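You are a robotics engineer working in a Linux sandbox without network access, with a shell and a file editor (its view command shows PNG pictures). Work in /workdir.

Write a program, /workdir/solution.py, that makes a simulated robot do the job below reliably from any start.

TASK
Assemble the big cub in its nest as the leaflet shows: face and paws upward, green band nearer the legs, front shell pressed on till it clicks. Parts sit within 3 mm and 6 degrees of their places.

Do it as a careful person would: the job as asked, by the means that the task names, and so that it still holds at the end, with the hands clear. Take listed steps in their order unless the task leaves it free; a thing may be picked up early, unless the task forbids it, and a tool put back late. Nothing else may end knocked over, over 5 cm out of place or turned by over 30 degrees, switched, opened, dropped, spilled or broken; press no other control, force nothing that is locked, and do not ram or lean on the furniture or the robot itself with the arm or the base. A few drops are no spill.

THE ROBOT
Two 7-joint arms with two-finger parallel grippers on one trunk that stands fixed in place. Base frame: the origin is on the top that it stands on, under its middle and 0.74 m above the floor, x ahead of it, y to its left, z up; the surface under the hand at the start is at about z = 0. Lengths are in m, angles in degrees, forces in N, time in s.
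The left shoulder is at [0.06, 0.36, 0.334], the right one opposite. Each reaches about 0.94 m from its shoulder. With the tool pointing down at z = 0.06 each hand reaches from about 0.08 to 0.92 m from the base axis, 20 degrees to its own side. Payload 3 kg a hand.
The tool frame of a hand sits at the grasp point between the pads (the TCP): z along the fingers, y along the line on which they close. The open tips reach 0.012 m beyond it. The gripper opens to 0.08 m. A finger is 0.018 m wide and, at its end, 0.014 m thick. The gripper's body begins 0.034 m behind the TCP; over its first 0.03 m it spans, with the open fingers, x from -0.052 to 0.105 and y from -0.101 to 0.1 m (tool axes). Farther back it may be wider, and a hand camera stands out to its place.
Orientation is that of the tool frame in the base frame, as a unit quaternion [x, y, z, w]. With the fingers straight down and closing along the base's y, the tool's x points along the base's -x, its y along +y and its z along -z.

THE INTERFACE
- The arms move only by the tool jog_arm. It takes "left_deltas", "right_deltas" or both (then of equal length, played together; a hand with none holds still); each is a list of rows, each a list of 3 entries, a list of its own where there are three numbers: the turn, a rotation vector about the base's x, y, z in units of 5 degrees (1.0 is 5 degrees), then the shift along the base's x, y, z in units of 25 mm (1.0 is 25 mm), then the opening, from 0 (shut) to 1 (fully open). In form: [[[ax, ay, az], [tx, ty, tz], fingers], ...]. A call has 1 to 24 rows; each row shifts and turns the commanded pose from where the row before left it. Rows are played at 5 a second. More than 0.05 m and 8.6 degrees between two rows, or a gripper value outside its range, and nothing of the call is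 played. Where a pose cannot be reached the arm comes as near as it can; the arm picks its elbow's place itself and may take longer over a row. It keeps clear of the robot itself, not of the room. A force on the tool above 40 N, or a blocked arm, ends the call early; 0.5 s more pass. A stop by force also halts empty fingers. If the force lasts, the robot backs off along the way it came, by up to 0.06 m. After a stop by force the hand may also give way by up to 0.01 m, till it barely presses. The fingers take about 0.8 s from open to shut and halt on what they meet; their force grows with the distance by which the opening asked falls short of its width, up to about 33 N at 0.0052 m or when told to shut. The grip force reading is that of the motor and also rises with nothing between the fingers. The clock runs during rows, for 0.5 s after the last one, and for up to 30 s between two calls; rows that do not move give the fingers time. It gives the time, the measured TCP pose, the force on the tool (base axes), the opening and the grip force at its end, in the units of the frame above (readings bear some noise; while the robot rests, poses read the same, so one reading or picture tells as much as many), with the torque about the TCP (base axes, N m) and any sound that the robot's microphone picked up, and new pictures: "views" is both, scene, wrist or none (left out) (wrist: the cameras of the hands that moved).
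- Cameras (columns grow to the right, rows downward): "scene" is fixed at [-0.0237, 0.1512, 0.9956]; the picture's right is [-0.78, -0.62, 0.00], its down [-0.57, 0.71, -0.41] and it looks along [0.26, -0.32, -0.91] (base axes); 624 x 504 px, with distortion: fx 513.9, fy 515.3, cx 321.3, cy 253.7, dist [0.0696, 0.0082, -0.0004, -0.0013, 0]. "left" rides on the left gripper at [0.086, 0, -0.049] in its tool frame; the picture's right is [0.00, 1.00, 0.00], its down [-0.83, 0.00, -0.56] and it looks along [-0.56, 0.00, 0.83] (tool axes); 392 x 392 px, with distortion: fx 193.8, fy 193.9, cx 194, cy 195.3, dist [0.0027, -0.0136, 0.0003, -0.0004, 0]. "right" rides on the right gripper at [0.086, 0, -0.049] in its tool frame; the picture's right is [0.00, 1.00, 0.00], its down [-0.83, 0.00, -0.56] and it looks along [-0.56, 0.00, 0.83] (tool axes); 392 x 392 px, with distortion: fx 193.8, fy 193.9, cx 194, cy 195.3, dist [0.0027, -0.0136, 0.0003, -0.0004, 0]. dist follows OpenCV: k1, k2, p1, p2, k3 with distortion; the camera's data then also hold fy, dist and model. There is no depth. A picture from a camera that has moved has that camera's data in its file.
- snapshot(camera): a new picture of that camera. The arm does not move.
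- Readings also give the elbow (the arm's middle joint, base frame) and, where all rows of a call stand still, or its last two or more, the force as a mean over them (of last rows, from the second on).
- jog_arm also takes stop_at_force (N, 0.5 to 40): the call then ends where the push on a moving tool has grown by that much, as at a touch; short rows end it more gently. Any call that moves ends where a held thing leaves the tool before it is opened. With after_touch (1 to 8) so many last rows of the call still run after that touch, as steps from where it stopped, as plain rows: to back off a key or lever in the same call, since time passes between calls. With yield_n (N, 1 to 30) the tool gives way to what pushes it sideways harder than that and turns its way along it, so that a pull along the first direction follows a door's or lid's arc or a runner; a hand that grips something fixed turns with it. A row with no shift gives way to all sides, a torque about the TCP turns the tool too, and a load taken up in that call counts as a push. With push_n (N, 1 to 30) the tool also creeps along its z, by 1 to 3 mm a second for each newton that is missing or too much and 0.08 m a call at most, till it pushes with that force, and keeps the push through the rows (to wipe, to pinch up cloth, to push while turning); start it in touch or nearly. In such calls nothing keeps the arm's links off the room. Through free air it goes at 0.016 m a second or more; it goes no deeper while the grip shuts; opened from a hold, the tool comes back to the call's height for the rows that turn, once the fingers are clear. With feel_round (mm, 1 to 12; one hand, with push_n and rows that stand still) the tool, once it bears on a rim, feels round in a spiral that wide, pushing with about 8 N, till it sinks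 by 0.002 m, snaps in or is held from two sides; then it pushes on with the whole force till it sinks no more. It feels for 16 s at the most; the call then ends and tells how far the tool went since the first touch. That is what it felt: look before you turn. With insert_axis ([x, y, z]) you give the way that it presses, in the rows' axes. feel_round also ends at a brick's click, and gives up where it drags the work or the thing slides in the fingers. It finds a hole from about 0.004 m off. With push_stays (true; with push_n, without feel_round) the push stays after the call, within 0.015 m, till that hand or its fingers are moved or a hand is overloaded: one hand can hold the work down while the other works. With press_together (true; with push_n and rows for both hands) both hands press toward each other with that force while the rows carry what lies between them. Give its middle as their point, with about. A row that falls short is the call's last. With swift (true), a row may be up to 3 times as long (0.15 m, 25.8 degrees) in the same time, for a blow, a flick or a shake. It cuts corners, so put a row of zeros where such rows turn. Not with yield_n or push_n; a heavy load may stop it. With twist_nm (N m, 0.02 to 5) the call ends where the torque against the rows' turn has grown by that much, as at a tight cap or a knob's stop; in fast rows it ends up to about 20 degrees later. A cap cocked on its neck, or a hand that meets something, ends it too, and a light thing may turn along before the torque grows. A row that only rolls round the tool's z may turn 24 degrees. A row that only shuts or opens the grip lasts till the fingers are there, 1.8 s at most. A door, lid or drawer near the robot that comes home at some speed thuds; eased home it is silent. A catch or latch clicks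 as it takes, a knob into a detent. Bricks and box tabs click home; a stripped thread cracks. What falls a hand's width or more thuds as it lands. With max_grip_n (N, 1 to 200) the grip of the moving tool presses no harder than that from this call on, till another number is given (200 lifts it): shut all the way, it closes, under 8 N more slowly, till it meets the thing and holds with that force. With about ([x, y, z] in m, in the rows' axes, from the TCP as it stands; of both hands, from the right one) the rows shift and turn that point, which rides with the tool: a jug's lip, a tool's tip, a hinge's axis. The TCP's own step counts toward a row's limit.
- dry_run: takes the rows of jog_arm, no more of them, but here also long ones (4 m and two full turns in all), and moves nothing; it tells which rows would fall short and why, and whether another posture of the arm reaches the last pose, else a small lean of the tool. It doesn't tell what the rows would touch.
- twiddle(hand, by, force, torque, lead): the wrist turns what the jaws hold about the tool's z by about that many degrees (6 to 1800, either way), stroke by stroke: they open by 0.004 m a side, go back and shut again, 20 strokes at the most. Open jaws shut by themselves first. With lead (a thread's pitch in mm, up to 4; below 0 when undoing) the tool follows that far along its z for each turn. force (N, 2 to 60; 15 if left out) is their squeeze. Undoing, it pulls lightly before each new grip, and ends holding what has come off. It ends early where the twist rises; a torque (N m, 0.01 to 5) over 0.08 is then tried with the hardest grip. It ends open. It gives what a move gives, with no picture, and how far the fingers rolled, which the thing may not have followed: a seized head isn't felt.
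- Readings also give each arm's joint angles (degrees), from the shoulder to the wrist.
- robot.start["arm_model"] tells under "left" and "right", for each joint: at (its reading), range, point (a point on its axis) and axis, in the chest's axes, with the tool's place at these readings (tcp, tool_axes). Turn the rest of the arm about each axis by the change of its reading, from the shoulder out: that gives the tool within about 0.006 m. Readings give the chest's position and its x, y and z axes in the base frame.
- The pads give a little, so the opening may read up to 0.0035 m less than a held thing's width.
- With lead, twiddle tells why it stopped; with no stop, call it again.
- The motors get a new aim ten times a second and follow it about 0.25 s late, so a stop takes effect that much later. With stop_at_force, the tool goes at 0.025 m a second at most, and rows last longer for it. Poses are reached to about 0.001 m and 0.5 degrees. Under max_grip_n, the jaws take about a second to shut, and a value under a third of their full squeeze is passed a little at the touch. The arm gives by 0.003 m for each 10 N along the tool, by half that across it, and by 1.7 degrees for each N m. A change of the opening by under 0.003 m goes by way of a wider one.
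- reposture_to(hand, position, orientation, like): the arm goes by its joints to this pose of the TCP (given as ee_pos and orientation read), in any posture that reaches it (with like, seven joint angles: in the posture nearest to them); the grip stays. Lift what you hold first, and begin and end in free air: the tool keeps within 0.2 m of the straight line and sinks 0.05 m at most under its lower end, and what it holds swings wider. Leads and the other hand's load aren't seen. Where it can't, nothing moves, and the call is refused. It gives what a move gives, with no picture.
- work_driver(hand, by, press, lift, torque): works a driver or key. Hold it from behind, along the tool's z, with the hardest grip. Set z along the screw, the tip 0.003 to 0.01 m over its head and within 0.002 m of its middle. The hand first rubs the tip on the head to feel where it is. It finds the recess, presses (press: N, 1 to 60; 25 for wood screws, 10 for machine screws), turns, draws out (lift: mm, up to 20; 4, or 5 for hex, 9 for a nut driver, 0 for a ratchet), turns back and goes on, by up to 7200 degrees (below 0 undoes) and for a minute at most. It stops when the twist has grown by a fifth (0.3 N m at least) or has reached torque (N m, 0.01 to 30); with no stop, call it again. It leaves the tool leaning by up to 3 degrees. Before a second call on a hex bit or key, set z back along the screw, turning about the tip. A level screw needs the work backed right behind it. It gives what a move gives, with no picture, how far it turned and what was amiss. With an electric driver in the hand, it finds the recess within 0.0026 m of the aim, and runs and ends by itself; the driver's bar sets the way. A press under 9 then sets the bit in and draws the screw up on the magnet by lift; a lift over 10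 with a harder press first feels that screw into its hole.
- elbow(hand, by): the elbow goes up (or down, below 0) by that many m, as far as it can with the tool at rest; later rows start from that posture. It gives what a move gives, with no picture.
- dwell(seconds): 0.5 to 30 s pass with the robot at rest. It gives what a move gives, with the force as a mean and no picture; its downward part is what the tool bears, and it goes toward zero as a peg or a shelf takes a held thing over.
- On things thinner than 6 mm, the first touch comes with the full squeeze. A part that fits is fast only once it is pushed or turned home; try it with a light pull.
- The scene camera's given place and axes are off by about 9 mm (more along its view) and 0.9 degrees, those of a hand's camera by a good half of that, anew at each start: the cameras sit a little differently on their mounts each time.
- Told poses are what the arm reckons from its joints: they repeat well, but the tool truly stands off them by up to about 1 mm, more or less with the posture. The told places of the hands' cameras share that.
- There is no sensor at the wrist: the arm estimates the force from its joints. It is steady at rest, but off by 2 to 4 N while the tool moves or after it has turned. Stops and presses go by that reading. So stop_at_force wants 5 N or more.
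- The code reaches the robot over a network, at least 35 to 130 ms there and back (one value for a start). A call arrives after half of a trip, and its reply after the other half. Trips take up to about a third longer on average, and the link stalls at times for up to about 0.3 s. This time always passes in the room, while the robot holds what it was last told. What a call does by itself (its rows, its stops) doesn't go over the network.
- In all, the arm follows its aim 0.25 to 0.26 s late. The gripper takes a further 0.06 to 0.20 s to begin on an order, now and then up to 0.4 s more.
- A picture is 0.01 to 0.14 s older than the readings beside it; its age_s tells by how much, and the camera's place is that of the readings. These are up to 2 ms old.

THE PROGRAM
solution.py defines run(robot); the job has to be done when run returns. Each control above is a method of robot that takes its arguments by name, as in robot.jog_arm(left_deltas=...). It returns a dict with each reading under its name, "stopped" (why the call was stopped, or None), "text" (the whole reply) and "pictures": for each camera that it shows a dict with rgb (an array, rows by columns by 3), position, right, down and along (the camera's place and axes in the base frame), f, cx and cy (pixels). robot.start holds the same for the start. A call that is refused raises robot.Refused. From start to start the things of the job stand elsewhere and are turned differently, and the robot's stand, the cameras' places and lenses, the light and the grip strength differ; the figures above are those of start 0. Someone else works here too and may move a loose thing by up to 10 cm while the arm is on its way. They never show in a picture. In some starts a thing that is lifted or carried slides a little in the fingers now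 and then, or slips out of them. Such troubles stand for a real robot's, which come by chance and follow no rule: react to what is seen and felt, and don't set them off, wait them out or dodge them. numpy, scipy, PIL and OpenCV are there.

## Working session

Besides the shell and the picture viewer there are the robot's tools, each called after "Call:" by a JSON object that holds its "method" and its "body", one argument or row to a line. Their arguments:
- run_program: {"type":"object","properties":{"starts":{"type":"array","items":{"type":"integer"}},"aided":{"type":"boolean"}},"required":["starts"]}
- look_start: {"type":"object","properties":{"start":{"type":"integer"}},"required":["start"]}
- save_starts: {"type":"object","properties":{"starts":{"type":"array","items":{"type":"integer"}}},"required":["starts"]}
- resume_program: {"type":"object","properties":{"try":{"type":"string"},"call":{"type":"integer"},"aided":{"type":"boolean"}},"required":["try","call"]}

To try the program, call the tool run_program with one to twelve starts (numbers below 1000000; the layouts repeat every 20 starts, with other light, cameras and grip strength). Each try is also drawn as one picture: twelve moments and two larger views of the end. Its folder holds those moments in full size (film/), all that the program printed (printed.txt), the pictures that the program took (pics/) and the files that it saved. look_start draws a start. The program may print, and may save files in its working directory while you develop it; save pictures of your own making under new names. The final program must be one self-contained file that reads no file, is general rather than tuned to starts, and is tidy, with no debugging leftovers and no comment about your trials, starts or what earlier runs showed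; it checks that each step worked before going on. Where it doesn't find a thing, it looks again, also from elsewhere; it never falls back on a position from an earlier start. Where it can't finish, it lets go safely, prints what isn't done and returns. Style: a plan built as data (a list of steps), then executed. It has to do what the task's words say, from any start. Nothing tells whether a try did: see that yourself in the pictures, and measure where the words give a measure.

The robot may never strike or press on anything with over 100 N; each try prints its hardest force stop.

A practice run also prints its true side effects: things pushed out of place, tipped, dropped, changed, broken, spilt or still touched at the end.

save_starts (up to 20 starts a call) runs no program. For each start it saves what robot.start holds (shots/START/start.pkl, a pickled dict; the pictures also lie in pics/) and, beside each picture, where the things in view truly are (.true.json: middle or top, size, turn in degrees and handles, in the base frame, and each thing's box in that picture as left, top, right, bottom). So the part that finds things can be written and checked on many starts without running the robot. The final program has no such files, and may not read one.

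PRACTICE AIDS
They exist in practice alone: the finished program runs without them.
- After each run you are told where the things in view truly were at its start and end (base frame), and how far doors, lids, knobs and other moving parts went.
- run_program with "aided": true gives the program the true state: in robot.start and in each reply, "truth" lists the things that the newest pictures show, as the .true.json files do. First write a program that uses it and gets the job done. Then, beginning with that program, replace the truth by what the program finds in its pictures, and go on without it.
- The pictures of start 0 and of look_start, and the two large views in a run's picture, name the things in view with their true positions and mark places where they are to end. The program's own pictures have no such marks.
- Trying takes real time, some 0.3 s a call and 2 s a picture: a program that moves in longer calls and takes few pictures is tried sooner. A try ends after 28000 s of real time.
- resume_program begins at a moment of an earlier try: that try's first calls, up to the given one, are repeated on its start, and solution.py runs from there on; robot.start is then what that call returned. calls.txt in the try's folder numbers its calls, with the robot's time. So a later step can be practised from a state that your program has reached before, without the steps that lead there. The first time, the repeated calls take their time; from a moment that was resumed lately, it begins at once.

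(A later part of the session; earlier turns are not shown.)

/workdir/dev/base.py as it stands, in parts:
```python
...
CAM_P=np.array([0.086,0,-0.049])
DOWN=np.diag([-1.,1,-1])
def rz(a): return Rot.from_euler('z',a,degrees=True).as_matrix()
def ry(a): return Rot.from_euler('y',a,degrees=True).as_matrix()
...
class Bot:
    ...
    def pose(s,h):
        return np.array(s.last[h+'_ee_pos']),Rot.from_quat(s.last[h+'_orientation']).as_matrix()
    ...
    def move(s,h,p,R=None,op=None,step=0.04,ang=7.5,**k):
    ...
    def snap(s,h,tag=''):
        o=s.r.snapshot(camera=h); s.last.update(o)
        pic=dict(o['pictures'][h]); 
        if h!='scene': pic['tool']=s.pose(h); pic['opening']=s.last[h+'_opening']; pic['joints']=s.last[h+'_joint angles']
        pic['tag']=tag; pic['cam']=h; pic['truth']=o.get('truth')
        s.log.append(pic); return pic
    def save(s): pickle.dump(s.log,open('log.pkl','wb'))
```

View /workdir/v/a.png

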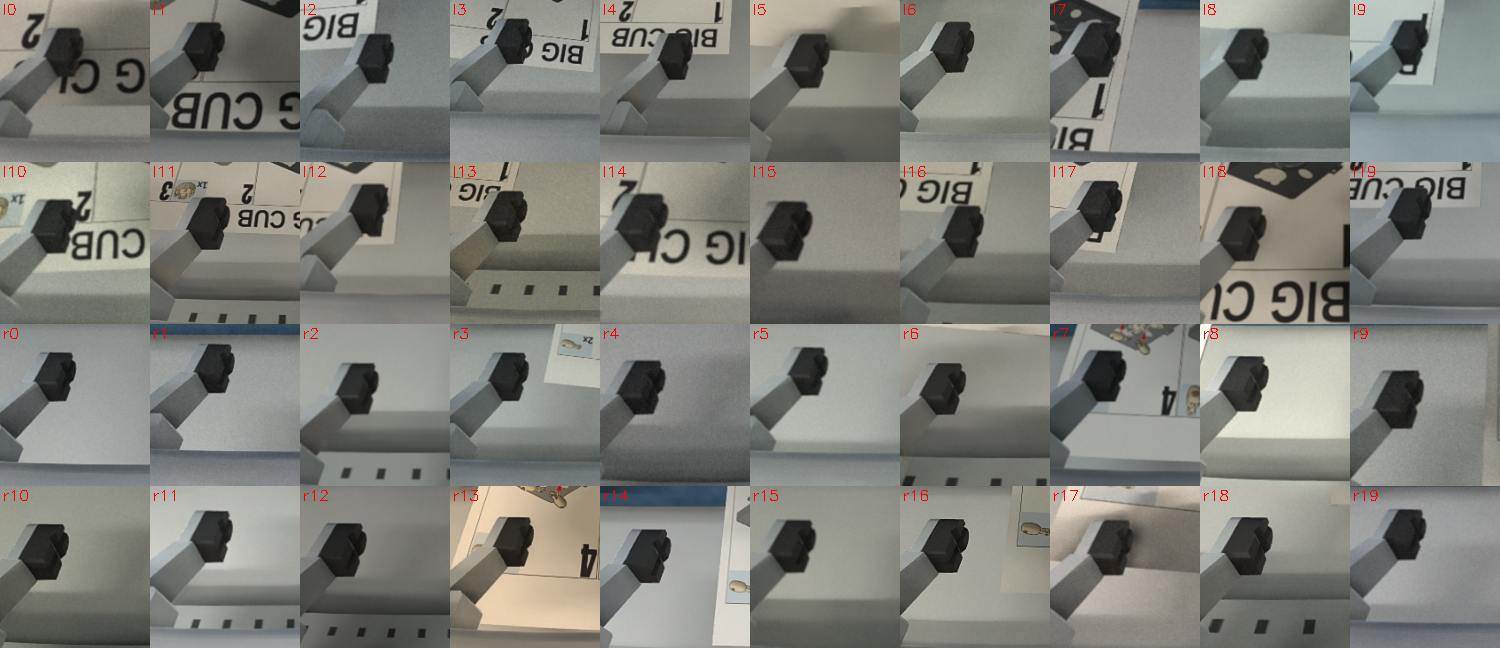

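```bash
cd /workdir; cat >> dev/base.py <<'EOF'
def look_pose(target,yaw,pitch,dist,off=0):
    """camera at dist from target, which lies off degrees above the picture's middle"""
    R=rz(yaw)@ry(pitch)@DOWN
    a=np.radians(34.1-off)
    d=R@np.array([-np.sin(a),0,np.cos(a)])
    return np.array(target)-d*dist-R@CAM_P,R
def truth(robot,name):
    return [t for t in robot.start['truth'] if t['name']==name]
EOF
cat > dev/e2.py <<'EOF'
def run(robot):
    b=Bot(robot)
    b.move('right',[0.35,-0.5,0.35])
    b.move('left',[0.3,0.3,0.25])
    def ring(name,c,views):
        for yaw,pitch,dist,off in views:
            p,R=look_pose(c,yaw,pitch,dist,off)
            b.move('left',p,R); robot.dwell(seconds=0.5)
            b.snap('left',name)
            print(name,yaw,pitch,p.round(3),(b.pose('left')[0]-p).round(4),b.last['left_joint angles'])
        p,R=b.pose('left'); b.move('left',[p[0],p[1],0.16]); b.move('left',[p[0],p[1],0.16],DOWN)
    ring('nest',[0.25,0.03,0.02],[(0,34,0.2,0),(0,34,0.15,0),(0,15,0.15,10),(0,0,0.16,10),(-45,0,0.16,10),(-90,0,0.16,10),(-90,25,0.16,0),(-135,10,0.16,10),(-60,-15,0.16,15),(0,0,0.16,10),(45,0,0.16,10),(90,0,0.16,10),(90,25,0.16,0)])
    V=[(0,15,0.10,19),(0,0,0.085,25),(0,-20,0.09,25),(-45,0,0.09,20),(-90,0,0.09,20),(-90,-20,0.09,20),(-135,0,0.09,20),(-60,0,0.12,0),(0,0,0.13,0),(45,0,0.09,20),(90,0,0.09,20),(90,-20,0.09,20)]
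    ring('back',[0.22,0.196,0.018],V)
    ring('front',[0.332,0.187,0.012],[(0,15,0.11,19),(-45,0,0.11,20),(-90,0,0.1,20),(-90,-20,0.1,20),(-135,0,0.1,20),(0,0,0.14,0),(90,0,0.1,20),(90,-20,0.1,20)])
    ring('head',[0.351,0.338,0.02],V)
    ring('arm',[0.265,-0.2,0.012],[v for v in V if v[0]<60])
    ring('leg',[0.167,-0.136,0.016],[v for v in V if v[0]<40])
    b.save()
EOF
cat dev/base.py dev/e2.py > solution.py
```

```text
(no output)
```

Call:
{"method": "run_program", "body": {
  "starts": [6],
  "aided": true
}}

```text
start 6: the program ran to its end; ended at 220 s after 206 calls; force stops 0; side effects: none; picture: runs/003_start6/film.png
truly, at the start (base frame, m): back shell middle [0.22, 0.196, 0.014], turned -104.0 degrees; big cub arm middle [0.265, -0.2, 0.009], turned 63.0 degrees; big cub arm middle [0.093, 0.162, 0.009], turned -34.0 degrees; big cub leg middle [0.167, -0.136, 0.014], turned -47.0 degrees; big cub leg middle [0.422, -0.199, 0.014], turned 76.0 degrees; big cub head middle [0.351, 0.338, 0.018], turned -83.0 degrees; front shell middle [0.332, 0.187, 0.009], turned -105.0 degrees; big cub leaflet middle [0.512, 0.069, 0.133], turned -98.0 degrees
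truly, at the end (base frame, m): back shell middle [0.22, 0.196, 0.014], turned -104.0 degrees; big cub arm middle [0.265, -0.2, 0.009], turned 63.0 degrees; big cub arm middle [0.093, 0.162, 0.009], turned -34.0 degrees; big cub leg middle [0.167, -0.136, 0.014], turned -47.0 degrees; big cub leg middle [0.422, -0.199, 0.014], turned 76.0 degrees; big cub head middle [0.351, 0.338, 0.018], turned -83.0 degrees; front shell middle [0.332, 0.187, 0.009], turned -105.0 degrees; cavity insert middle [0.205, -0.437, 0.011], turned -96.0 degrees; trial mould leaflet middle [0.489, -0.67, 0.133], turned -90.0 degrees; top plate middle [0.295, -0.445, 0.007], turned -87.0 degrees; cavity insert middle [0.205, -0.505, 0.011], turned -82.0 degrees; big cub leaflet middle [0.512, 0.069, 0.133], turned -98.0 degrees
22 0.07 ] [-0.0007 -0.0002 -0.0004] [-72.4, -34.8, 101.4, 164.8, 79.9, 34.7, -105.5]
head 0 0 [0.364 0.338 0.079] [0.0007 0.0003 0.0005] [-71.8, -40.3, 97.7, 164.7, 79.5, 40.7, -48.4]
head 45 0 [0.396 0.383 0.058] [ 0.0001  0.0002 -0.0006] [-90.5, -46.2, 106.8, 157.8, 84.1, 43.9, -13.7]
head 90 0 [0.351 0.402 0.058] [-0.0006  0.0002  0.    ] [-86.4, -45.1, 104.1, 165.0, 89.3, 43.4, 24.9]
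head 90 -20 [0.351 0.385 0.078] [ 0.0003 -0.0002 -0.0001] [-68.8, -54.4, 106.5, 166.6, 76.1, 37.2, 52.2]
arm 0 15 [ 0.335 -0.2    0.042] [-0.0013  0.0007  0.0007] [-77.8, -55.9, 131.5, 98.8, 60.7, 64.4, 26.1]
arm 0 0 [ 0.338 -0.2    0.047] [ 0.0018 -0.0001 -0.    ] [-70.9, -54.7, 130.4, 105.0, 55.9, 48.6, 31.2]
arm 0 -20 [ 0.319 -0.2    0.074] [-0.0013 -0.0002 -0.0003] [-60.1, -51.1, 129.1, 115.2, 37.2, 29.3, 49.8]
arm -45 0 [ 0.31  -0.245  0.05 ] [0.0001 0.0001 0.001 ] [-80.1, -49.5, 144.0, 99.4, 39.8, 44.7, -1.0]
arm -90 0 [ 0.265 -0.264  0.05 ] [ 0.0002  0.0004 -0.0005] [-76.8, -49.4, 145.2, 99.2, 38.4, 44.1, -41.0]
arm -90 -20 [ 0.265 -0.247  0.07 ] [-0.0011  0.0005 -0.0007] [-74.4, -41.7, 147.4, 112.8, 71.3, 24.4, -71.4]
arm -135 0 [ 0.22  -0.245  0.05 ] [ 0.0014 -0.0003  0.0004] [-82.9, -40.7, 157.6, 108.0, 24.6, 36.0, -75.3]
arm -60 0 [ 0.274 -0.216  0.062] [-0.0008 -0.0006  0.0004] [-69.7, -45.9, 137.5, 109.2, 45.3, 43.3, -18.3]
arm 0 0 [ 0.278 -0.2    0.071] [0.0002 0.0005 0.0001] [-61.5, -49.4, 127.9, 111.8, 54.0, 47.4, 35.7]
arm 45 0 [ 0.31  -0.155  0.05 ] [-0.0004  0.0003 -0.0002] [-61.8, -51.4, 126.0, 116.9, 61.6, 45.9, 70.7]
leg 0 15 [ 0.237 -0.136  0.046] [ 0.0006  0.0002 -0.0007] [-67.1, -40.4, 135.0, 122.0, 59.2, 50.5, 25.9]
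leg 0 0 [ 0.24  -0.136  0.051] [ 0.0003 -0.001   0.0007] [-56.5, -42.1, 130.2, 126.1, 56.5, 38.3, 32.9]
leg 0 -20 [ 0.221 -0.136  0.078] [-0.0012  0.0002 -0.0002] [-49.3, -35.8, 130.2, 135.2, 18.0, 19.9, 69.9]
leg -45 0 [ 0.212 -0.181  0.054] [ 0.001   0.0001 -0.0002] [-77.2, -33.8, 153.2, 122.1, 29.9, 30.6, 8.5]
leg -90 0 [ 0.167 -0.2    0.054] [-0.0002 -0.0006  0.0002] [-64.6, -37.5, 145.5, 119.8, 38.1, 33.8, -36.3]
leg -90 -20 [ 0.167 -0.183  0.074] [0.0006 0.0013 0.0001] [-66.9, -30.1, 152.9, 129.3, 76.5, 12.9, -72.3]
leg -135 0 [ 0.122 -0.181  0.054] [-0.0006  0.0002  0.    ] [-58.4, -34.8, 144.8, 124.9, 38.8, 31.7, -77.9]
leg -60 0 [ 0.176 -0.152  0.066] [-0.0002 -0.0005 -0.0002] [-51.3, -37.1, 132.0, 128.1, 50.1, 35.9, -16.7]
leg 0 0 [ 0.18  -0.136  0.075] [-0.0006  0.0003 -0.001 ] [-46.2, -37.1, 126.8, 130.9, 52.8, 37.5, 40.8]
```

```bash
cd /workdir; head -50 runs/003_start6/printed.txt | cut -c1-140; cat > dev/sheet.py <<'EOF'
import pickle,cv2,numpy as np
def proj(p,X):
    X=np.atleast_2d(X)-p['position']
    c=np.stack([X@p['right'],X@p['down'],X@p['along']],-1)
    return np.stack([p['cx']+p['f']*c[:,0]/c[:,2],p['cy']+p['fy']*c[:,1]/c[:,2]],-1),c[:,2]
def crop(p,X,r,size=390):
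    (uv,),(z,)=proj(p,X); h=r*p['f']/z
    s=size/(2*h)
    M=np.array([[-s,0,size/2+s*uv[0]],[0,-s,size/2+s*uv[1]]])
    return cv2.warpAffine(p['rgb'][:,:,::-1].copy(),M,(size,size),flags=cv2.INTER_CUBIC)
def sheet(ims,n,fn):
    ims=list(ims)
    while len(ims)%n: ims.append(np.zeros_like(ims[0]))
    cv2.imwrite(fn,np.vstack([np.hstack(ims[i:i+n]) for i in range(0,len(ims),n)]))
EOF
python3 -c "
import sys; sys.path.insert(0,'dev')
from sheet import *
L=pickle.load(open('runs/003_start6/log.pkl','rb'))
sheet([p['rgb'][::-1,::-1,::-1] for p in L if p['tag']=='nest'][:12],4,'v/a.png')
sheet([crop(p,[0.22,0.196,0.018],0.042) for p in L if p['tag']=='back'],4,'v/b.png')
"
```

```text
nest 0 34 [0.294 0.03  0.131] [0.0002 0.0002 0.0007] [-67.0, -26.7, 112.1, 135.9, 48.3, 73.9, 10.0]
nest 0 34 [0.294 0.03  0.081] [-0.0007  0.0002 -0.0014] [-73.7, -34.5, 120.6, 134.8, 56.2, 72.2, 4.5]
nest 0 15 [0.297 0.03  0.099] [ 0.0007 -0.0004  0.0014] [-53.1, -28.9, 108.2, 144.6, 55.3, 51.3, 10.1]
nest 0 0 [0.271 0.03  0.117] [-0.0004  0.0002 -0.0008] [-29.3, -29.7, 96.6, 153.5, 55.2, 36.5, 19.1]
nest -45 0 [0.265 0.015 0.117] [-0.0003 -0.0003  0.    ] [-32.3, -20.4, 99.5, 153.5, 43.3, 30.2, -16.7]
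nest -90 0 [0.25  0.009 0.117] [ 0.0005  0.0002 -0.0002] [-33.6, -11.5, 100.5, 155.3, 27.4, 25.2, -47.9]
nest -90 25 [ 0.25  -0.002  0.097] [0.0004 0.0002 0.0005] [-47.6, -31.8, 116.5, 137.9, 23.1, 53.9, -41.2]
nest -135 10 [0.224 0.004 0.112] [-0.0003 -0.0004 -0.0008] [-32.6, -11.8, 104.1, 155.1, 6.1, 26.5, -69.4]
nest -60 -15 [0.253 0.025 0.127] [0.0005 0.0009 0.0008] [-6.5, -6.3, 77.8, 164.0, 47.4, 4.3, -34.9]
nest 0 0 [0.271 0.03  0.117] [-0.0004  0.0002  0.0004] [-29.5, -24.9, 96.2, 154.3, 50.0, 33.1, 22.3]
nest 45 0 [0.265 0.045 0.117] [ 0.0004 -0.0002 -0.0003] [-25.2, -34.2, 93.5, 155.5, 60.7, 39.9, 60.4]
nest 90 0 [0.25  0.051 0.117] [ 0.0001 -0.0001 -0.0007] [-20.5, -42.3, 91.9, 156.9, 68.3, 46.4, 102.0]
nest 90 25 [0.25  0.062 0.097] [0.0004 0.0002 0.0004] [-24.2, -30.4, 93.0, 163.2, 108.6, 38.3, 62.2]
back 0 15 [0.29  0.196 0.048] [ 0.0002  0.001  -0.0007] [-74.3, -16.9, 118.0, 163.2, 53.3, 32.1, -7.9]
back 0 0 [0.293 0.196 0.053] [-0.0002 -0.0007  0.0002] [-70.4, -13.7, 124.8, 167.9, 68.5, 11.9, -12.7]
back 0 -20 [0.274 0.196 0.08 ] [ 0.0001 -0.0002  0.0007] [-45.0, -22.6, 116.5, 164.3, 132.6, 1.2, -58.1]
back -45 0 [0.265 0.151 0.056] [-0.0004  0.0006 -0.0012] [-63.1, -12.5, 126.0, 167.7, 61.8, 11.3, -43.1]
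back -90 0 [0.22  0.132 0.056] [-0.0003 -0.0004  0.0009] [-62.3, -7.2, 133.2, 171.2, 55.4, 6.7, -74.0]
back -90 -20 [0.22  0.149 0.076] [ 0.0007  0.     -0.0004] [-76.7, 1.6, 138.1, 168.4, 122.5, 9.3, -150.2]
back -135 0 [0.175 0.151 0.056] [-0.0002  0.0014  0.0007] [-19.6, -15.1, 106.3, 173.8, 82.0, 14.8, -129.3]
back -60 0 [0.229 0.18  0.068] [-0.0003 -0.0002 -0.0011] [-21.5, -27.6, 96.0, 173.3, 83.6, 27.7, -67.3]
back 0 0 [0.233 0.196 0.077] [-0.0018 -0.0108 -0.0056] [-17.3, -45.7, 96.4, 173.8, 90.1, 45.3, -44.8]
back 45 0 [0.265 0.241 0.056] [-0.     -0.0003 -0.0001] [-39.9, -34.2, 102.0, 173.3, 91.9, 33.5, 17.3]
back 90 0 [0.22  0.26  0.056] [ 0.0419 -0.0173 -0.0006] [-43.9, -24.2, 103.4, 173.7, 89.1, 23.4, 21.3]
back 90 -20 [0.22  0.243 0.076] [ 0.0414 -0.0007 -0.0205] [-43.1, -25.6, 103.8, 173.7, 89.9, 24.4, 22.6]
front 0 15 [0.402 0.187 0.052] [ 0.0006  0.0001 -0.0002] [-83.5, -38.4, 116.1, 144.0, 59.0, 51.6, -17.6]
front -45 0 [0.374 0.145 0.07 ] [-0.0005 -0.0006  0.0005] [-69.3, -26.3, 116.4, 153.7, 61.0, 26.9, -53.5]
front -90 0 [0.332 0.125 0.06 ] [ 0.0003 -0.0002  0.0001] [-71.7, -19.7, 125.5, 157.5, 57.5, 19.3, -90.4]
front -90 -20 [0.332 0.145 0.078] [-0.0003 -0.0005 -0.0003] [-86.2, -7.2, 131.0, 160.4, 89.9, 19.0, -131.8]
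front -135 0 [0.288 0.143 0.06 ] [0.0005 0.0006 0.0001] [-73.2, -10.8, 130.2, 166.1, 50.4, 10.7, -127.5]
front 0 0 [0.34  0.187 0.079] [ 0.0001  0.0006 -0.0005] [-53.9, -26.5, 102.3, 162.2, 67.8, 28.5, -15.1]
front 90 0 [0.332 0.249 0.06 ] [0.0009 0.0006 0.0009] [-59.1, -35.7, 104.6, 165.0, 83.0, 34.9, 57.1]
front 90 -20 [0.332 0.229 0.078] [ 0.     -0.0003  0.0001] [-46.8, -49.9, 103.1, 161.3, 59.2, 43.8, 87.4]
head 0 15 [0.421 0.338 0.05 ] [0.0007 0.0002 0.0002] [-46.6, 19.4, 43.8, 151.0, -25.8, 32.7, 21.3]
head 0 0 [0.424 0.338 0.055] [0.0001 0.     0.0004] [-39.6, 14.0, 33.6, 158.7, -41.1, 12.4, 33.8]
head 0 -20 [0.405 0.338 0.082] [-0.0005 -0.0003 -0.0005] [-51.5, 11.4, 40.8, 154.7, -130.5, 4.1, 117.4]
head -45 0 [0.396 0.293 0.058] [0.0005 0.0002 0.    ] [-49.3, 14.9, 47.7, 161.0, -51.0, 13.8, 2.5]
head -90 0 [0.351 0.274 0.058] [ 0.0002 -0.0007  0.0006] [-37.4, 7.8, 41.3, 168.6, -45.8, 7.4, -40.7]
head -90 -20 [0.351 0.291 0.078] [-0.0004  0.0004 -0.0003] [17.4, -0.9, -2.7, 167.8, 69.0, 21.0, -141.8]
head -135 0 [0.306 0.293 0.058] [ 0.0004  0.0003 -0.0004] [-63.4, -24.0, 104.7, 171.0, 83.7, 23.1, -175.9]
head -60 0 [0.36  0.322 0.07 ] [-0.0007 -0.0002 -0.0004] [-72.4, -34.8, 101.4, 164.8, 79.9, 34.7, -105.5]
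head 0 0 [0.364 0.338 0.079] [0.0007 0.0003 0.0005] [-71.8, -40.3, 97.7, 164.7, 79.5, 40.7, -48.4]
head 45 0 [0.396 0.383 0.058] [ 0.0001  0.0002 -0.0006] [-90.5, -46.2, 106.8, 157.8, 84.1, 43.9, -13.7]
head 90 0 [0.351 0.402 0.058] [-0.0006  0.0002  0.    ] [-86.4, -45.1, 104.1, 165.0, 89.3, 43.4, 24.9]
head 90 -20 [0.351 0.385 0.078] [ 0.0003 -0.0002 -0.0001] [-68.8, -54.4, 106.5, 166.6, 76.1, 37.2, 52.2]
arm 0 15 [ 0.335 -0.2    0.042] [-0.0013  0.0007  0.0007] [-77.8, -55.9, 131.5, 98.8, 60.7, 64.4, 26.1]
arm 0 0 [ 0.338 -0.2    0.047] [ 0.0018 -0.0001 -0.    ] [-70.9, -54.7, 130.4, 105.0, 55.9, 48.6, 31.2]
arm 0 -20 [ 0.319 -0.2    0.074] [-0.0013 -0.0002 -0.0003] [-60.1, -51.1, 129.1, 115.2, 37.2, 29.3, 49.8]
arm -45 0 [ 0.31  -0.245  0.05 ] [0.0001 0.0001 0.001 ] [-80.1, -49.5, 144.0, 99.4, 39.8, 44.7, -1.0]
arm -90 0 [ 0.265 -0.264  0.05 ] [ 0.0002  0.0004 -0.0005] [-76.8, -49.4, 145.2, 99.2, 38.4, 44.1, -41.0]
```

View /workdir/v/a.png

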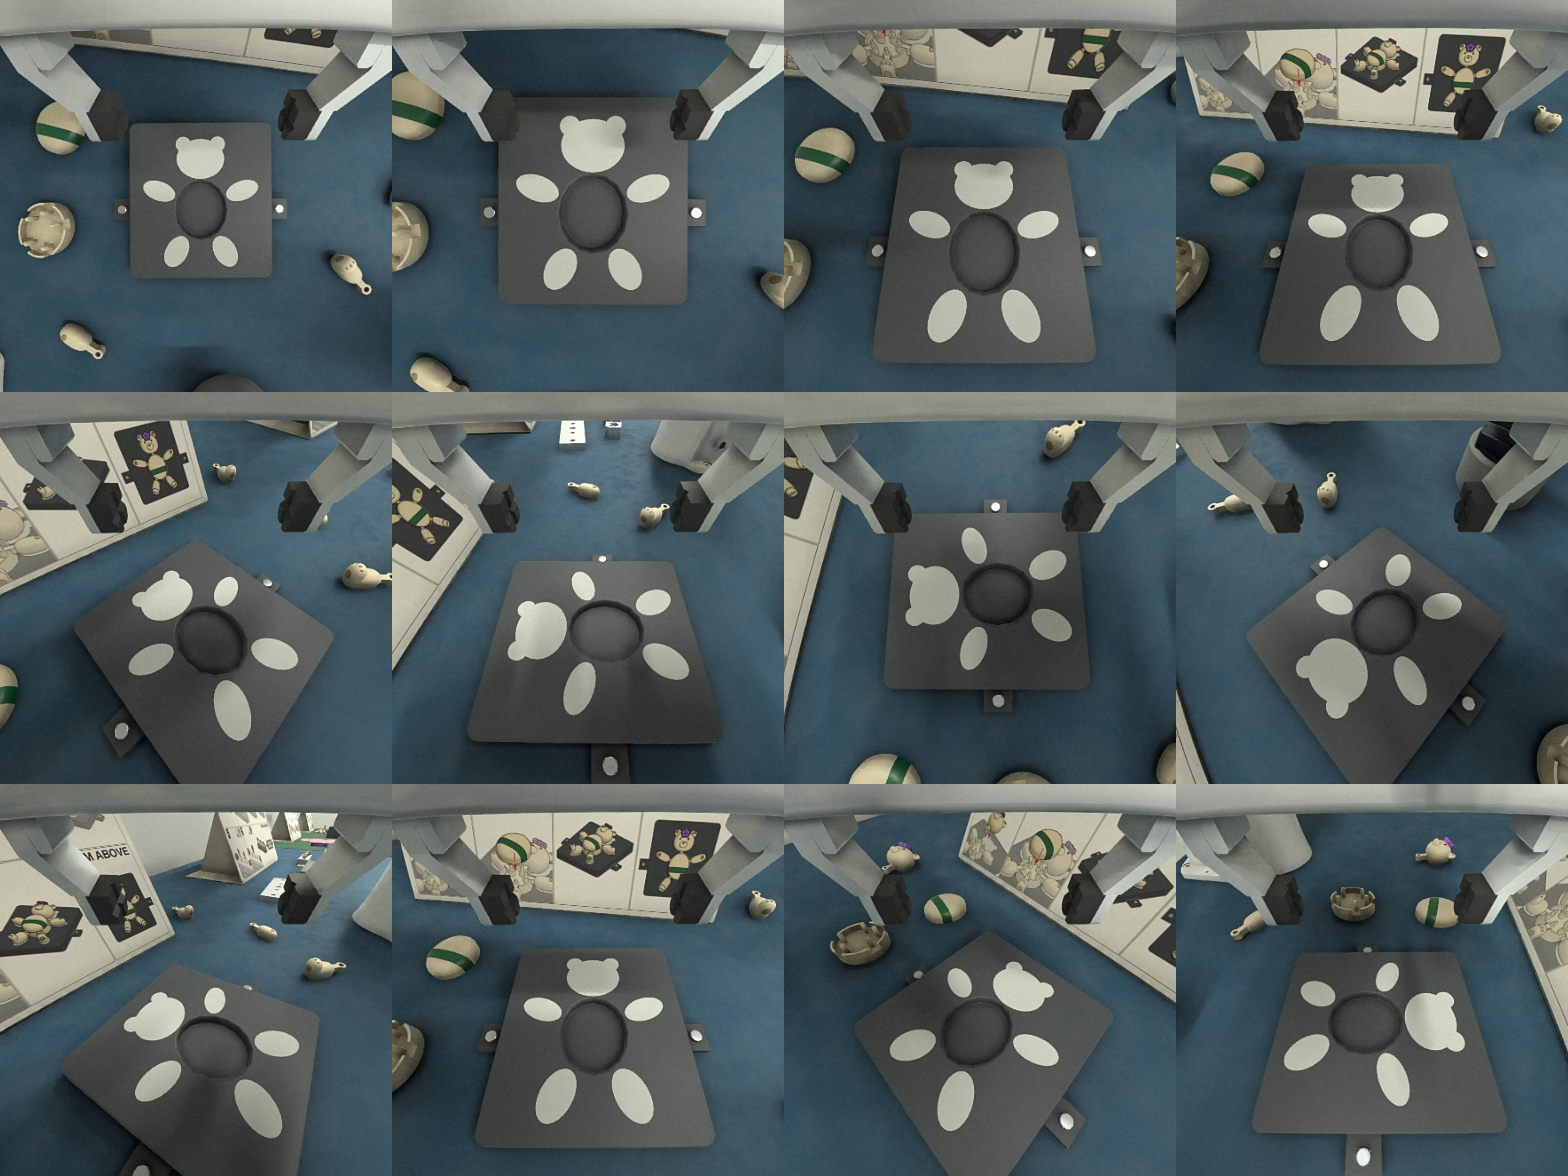

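View /workdir/v/b.png

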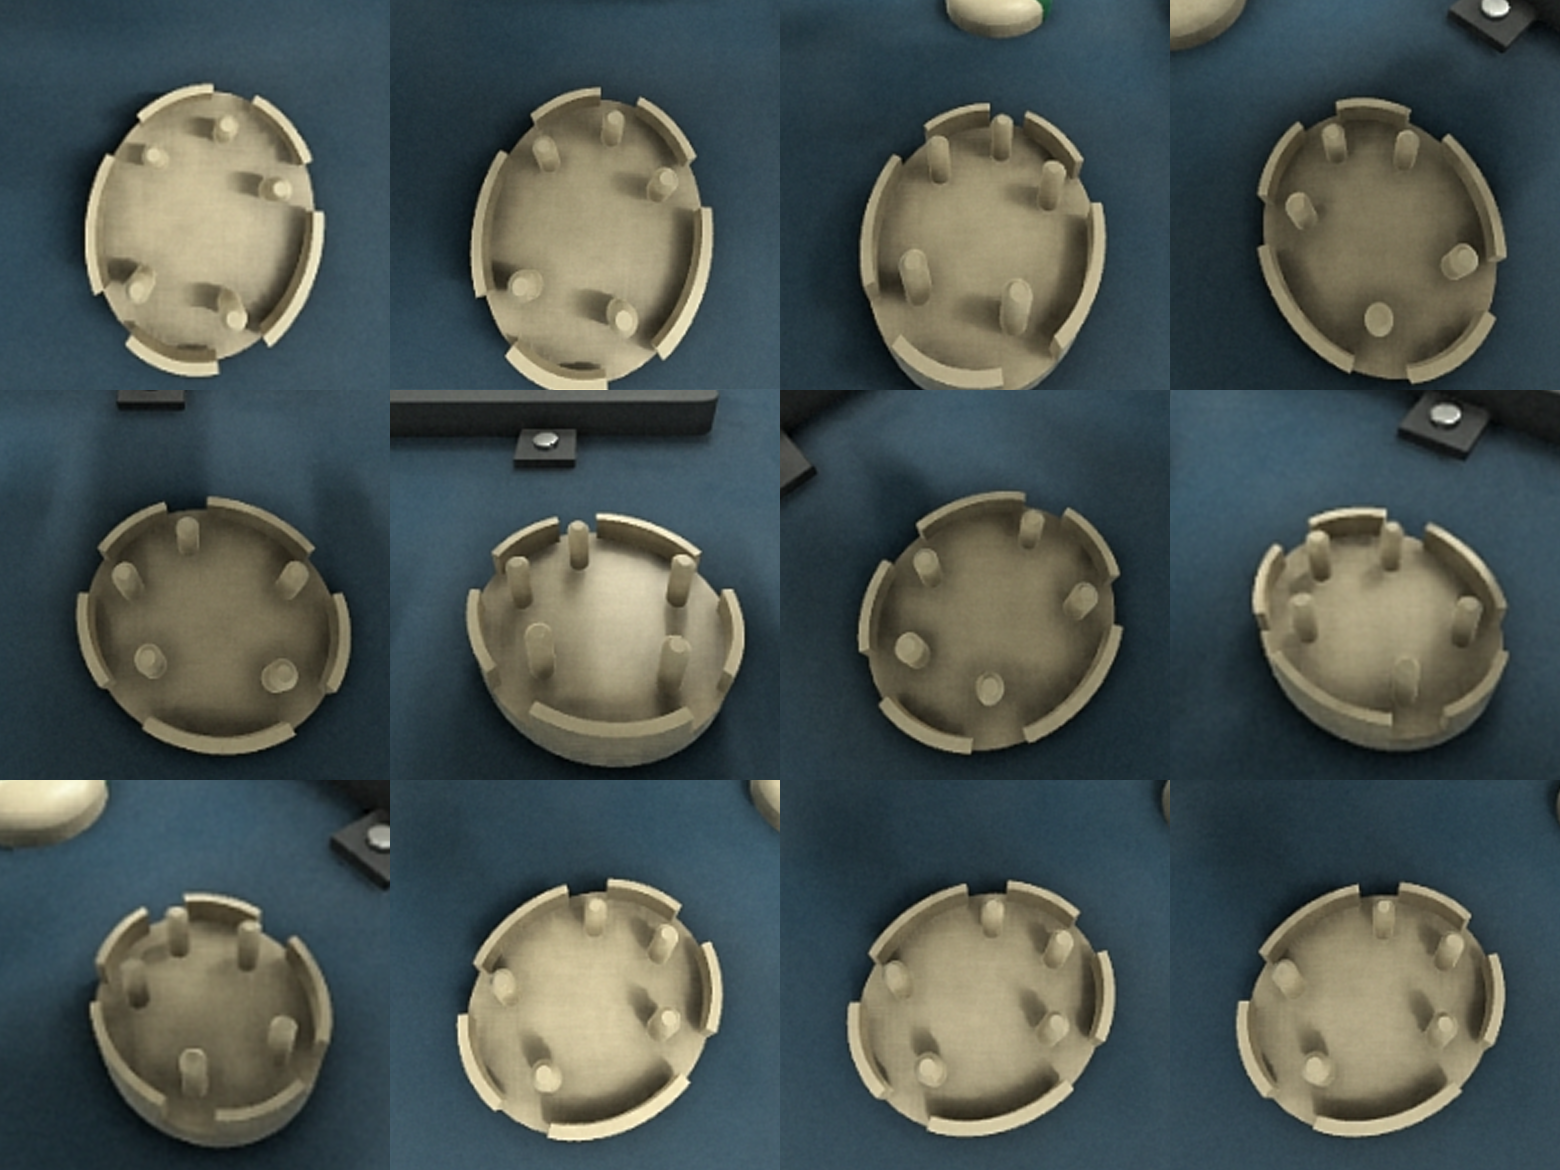

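```bash
cd /workdir; python3 -c "
import sys; sys.path.insert(0,'dev')
from sheet import *
L=pickle.load(open('runs/003_start6/log.pkl','rb'))
sheet([crop(p,[0.332,0.187,0.012],0.042) for p in L if p['tag']=='front'][:4]+[crop(p,[0.351,0.338,0.02],0.045) for i,p in enumerate([p for p in L if p['tag']=='head']) if i in (0,2,4,5,6,8,10,11)],4,'v/a.png')
sheet([crop(p,[0.265,-0.2,0.012],0.038) for i,p in enumerate([p for p in L if p['tag']=='arm']) if i in (0,2,3,5,6,9)]+[crop(p,[0.167,-0.136,0.016],0.038) for i,p in enumerate([p for p in L if p['tag']=='leg']) if i in (0,2,3,5,6,8)],4,'v/b.png')
"
```

```text
(no output)
```

View /workdir/v/a.png

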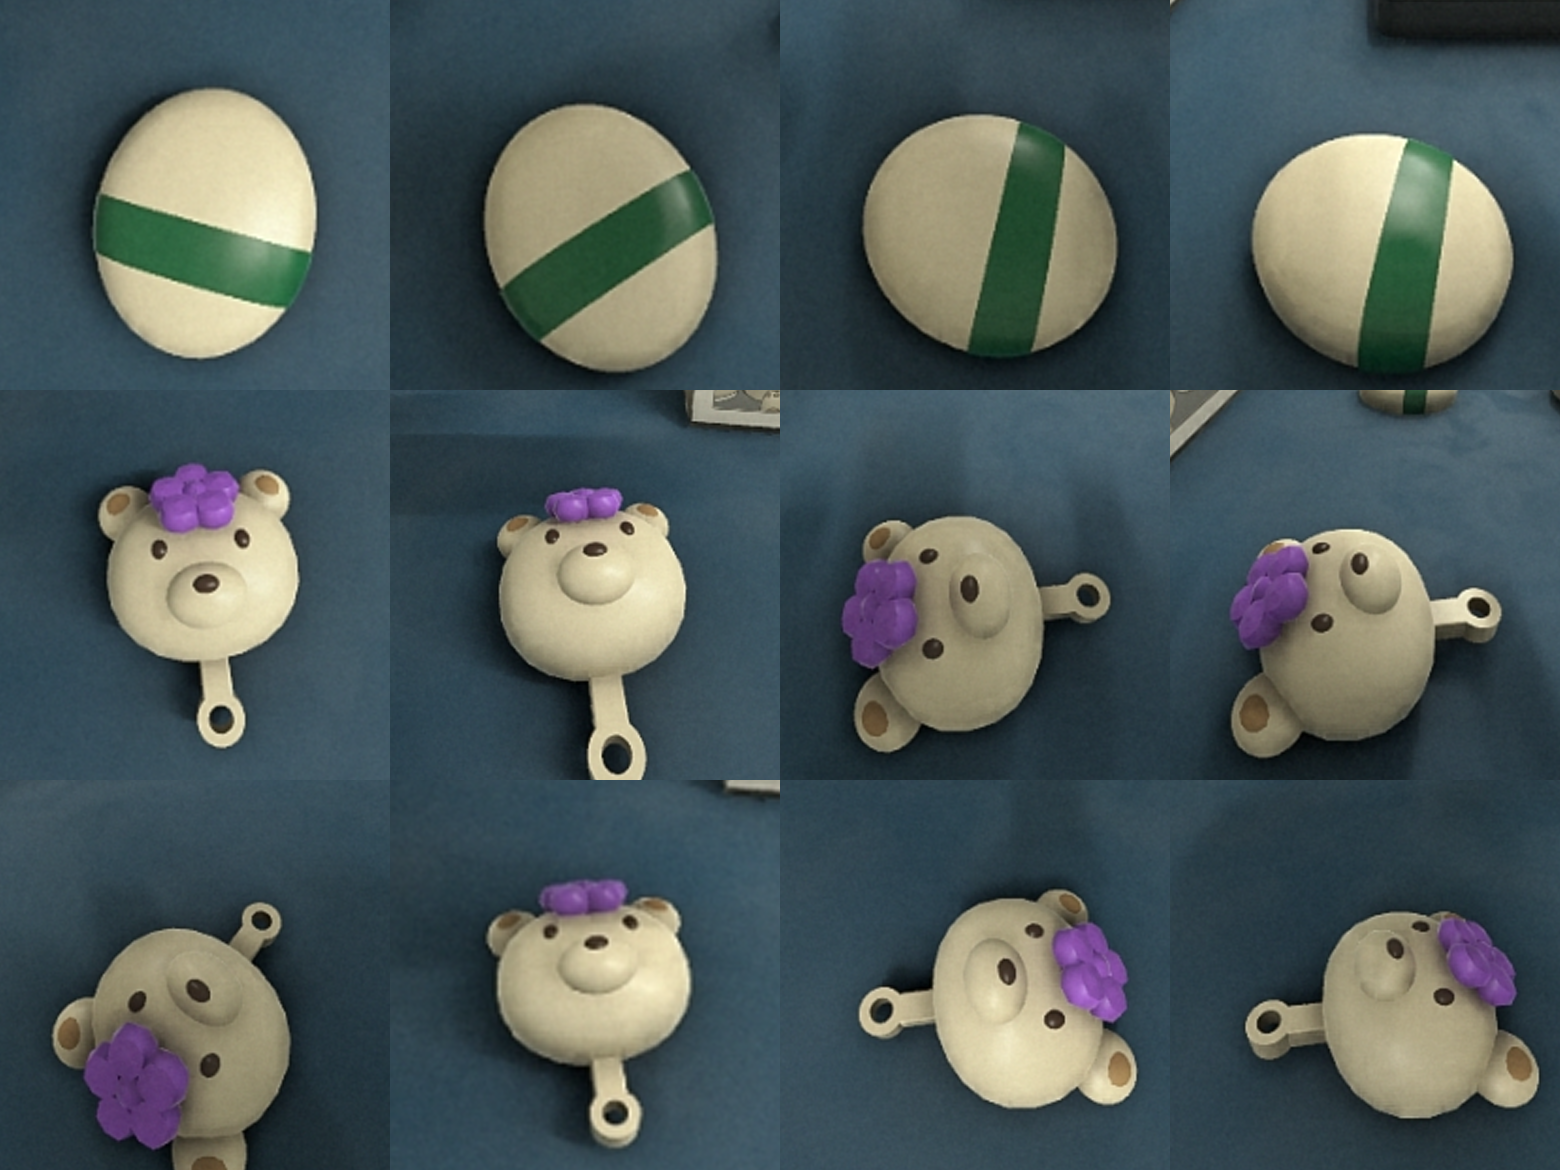

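View /workdir/v/b.png

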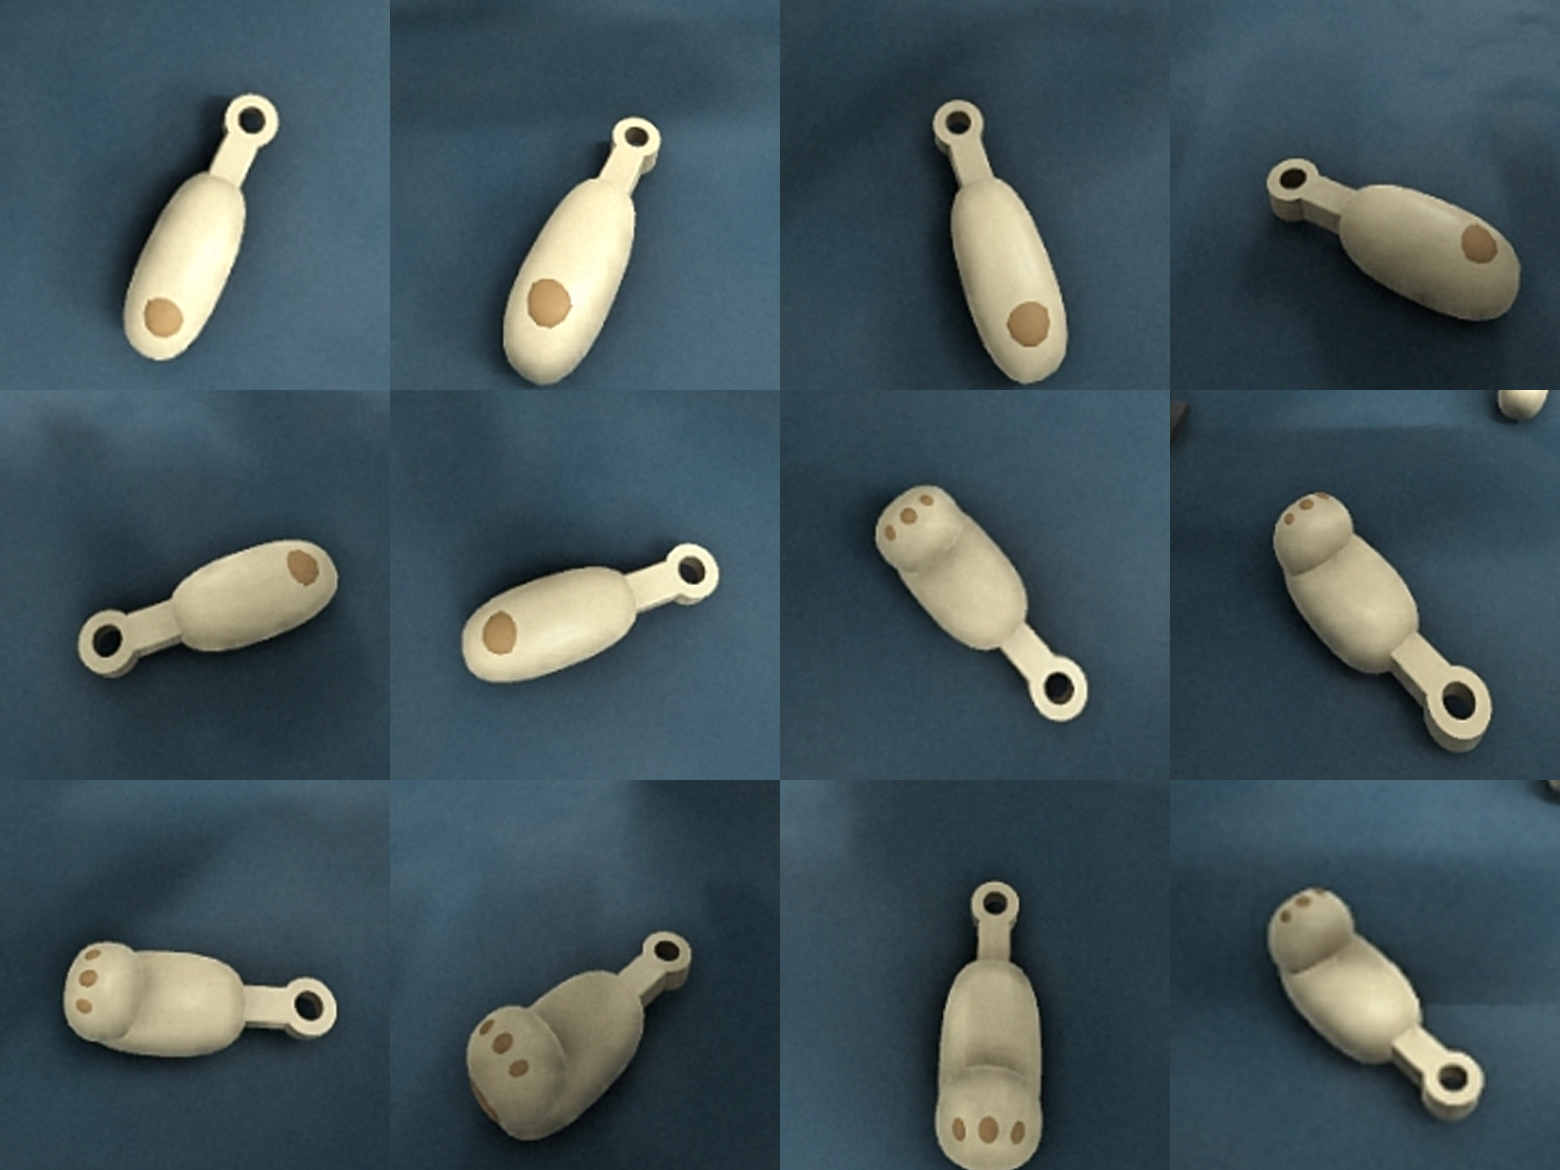

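```bash
cd /workdir; cat > dev/m1.py <<'EOF'
import pickle,cv2,numpy as np
from scipy.spatial.transform import Rotation as Rot
np.set_printoptions(precision=5,suppress=True,linewidth=160)
L=pickle.load(open('runs/003_start6/log.pkl','rb'))
ps=[];rs=[]
for p in L:
    t,R=p['tool']; C=np.stack([p['right'],p['down'],p['along']],1)
    ps.append(R.T@(p['position']-t)); rs.append(R.T@C)
print(np.mean(ps,0),np.std(ps,0)); print(np.mean(rs,0),np.std(rs,0))
for h in ['left','right']:
  ps=[];rs=[]
  for i in range(20):
    d=pickle.load(open(f'shots/{i}/start.pkl','rb')); p=d['pictures'][h]
    t=np.array(d[h+'_ee_pos']);R=Rot.from_quat(d[h+'_orientation']).as_matrix()
    C=np.stack([p['right'],p['down'],p['along']],1)
    ps.append(R.T@(p['position']-t)); rs.append(R.T@C)
    if h=='left' and i<6: print(p['f'],p['fy'],p['cx'],p['cy'],p['dist'],p['model'])
  print(np.mean(ps,0),np.std(ps,0)); print(np.mean(rs,0),np.std(rs,0))
im=cv2.imread('shots/6/pics/000_left.png')[230:392,40:190]
im2=cv2.imread('shots/16/pics/000_right.png')[230:392,40:190]
f=lambda im: cv2.resize((255*(im/255.)**0.55).astype(np.uint8),None,fx=4,fy=4,interpolation=cv2.INTER_CUBIC)
cv2.imwrite('v/a.png',np.hstack([f(im),f(im2)]))
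EOF
python3 dev/m1.py
```

```text
[ 0.08625  0.00012 -0.04848] [0.00033 0.00047 0.00026]
[[-0.00116 -0.82705 -0.56213]
 [ 1.00001 -0.00086 -0.00079]
 [ 0.00017 -0.56214  0.82705]] [[0.00261 0.00091 0.00135]
 [0.00002 0.00261 0.00156]
 [0.00152 0.00134 0.00092]]
193.8 193.9 194.0 195.3 [ 0.0027 -0.0136  0.0003 -0.0004  0.    ] radial
193.8 193.9 194.0 195.3 [ 0.0027 -0.0136  0.0003 -0.0004  0.    ] radial
193.8 193.9 194.0 195.3 [ 0.0027 -0.0136  0.0003 -0.0004  0.    ] radial
193.8 193.9 194.0 195.3 [ 0.0027 -0.0136  0.0003 -0.0004  0.    ] radial
193.8 193.9 194.0 195.3 [ 0.0027 -0.0136  0.0003 -0.0004  0.    ] radial
193.8 193.9 194.0 195.3 [ 0.0027 -0.0136  0.0003 -0.0004  0.    ] radial
[ 0.08602  0.0001  -0.04852] [0.00039 0.00028 0.00019]
[[-0.00024 -0.82706 -0.56214]
 [ 1.      -0.00044  0.00021]
 [-0.00041 -0.56214  0.82706]] [[0.00096 0.00062 0.0009 ]
 [0.      0.00097 0.00094]
 [0.00093 0.0009  0.00062]]
[ 0.08598 -0.00019 -0.04917] [0.00063 0.00057 0.00016]
[[ 0.00022 -0.82706 -0.56214]
 [ 1.       0.00003  0.00035]
 [-0.00027 -0.56214  0.82706]] [[0.00097 0.00048 0.0007 ]
 [0.      0.00098 0.00076]
 [0.00075 0.00071 0.00048]]
```

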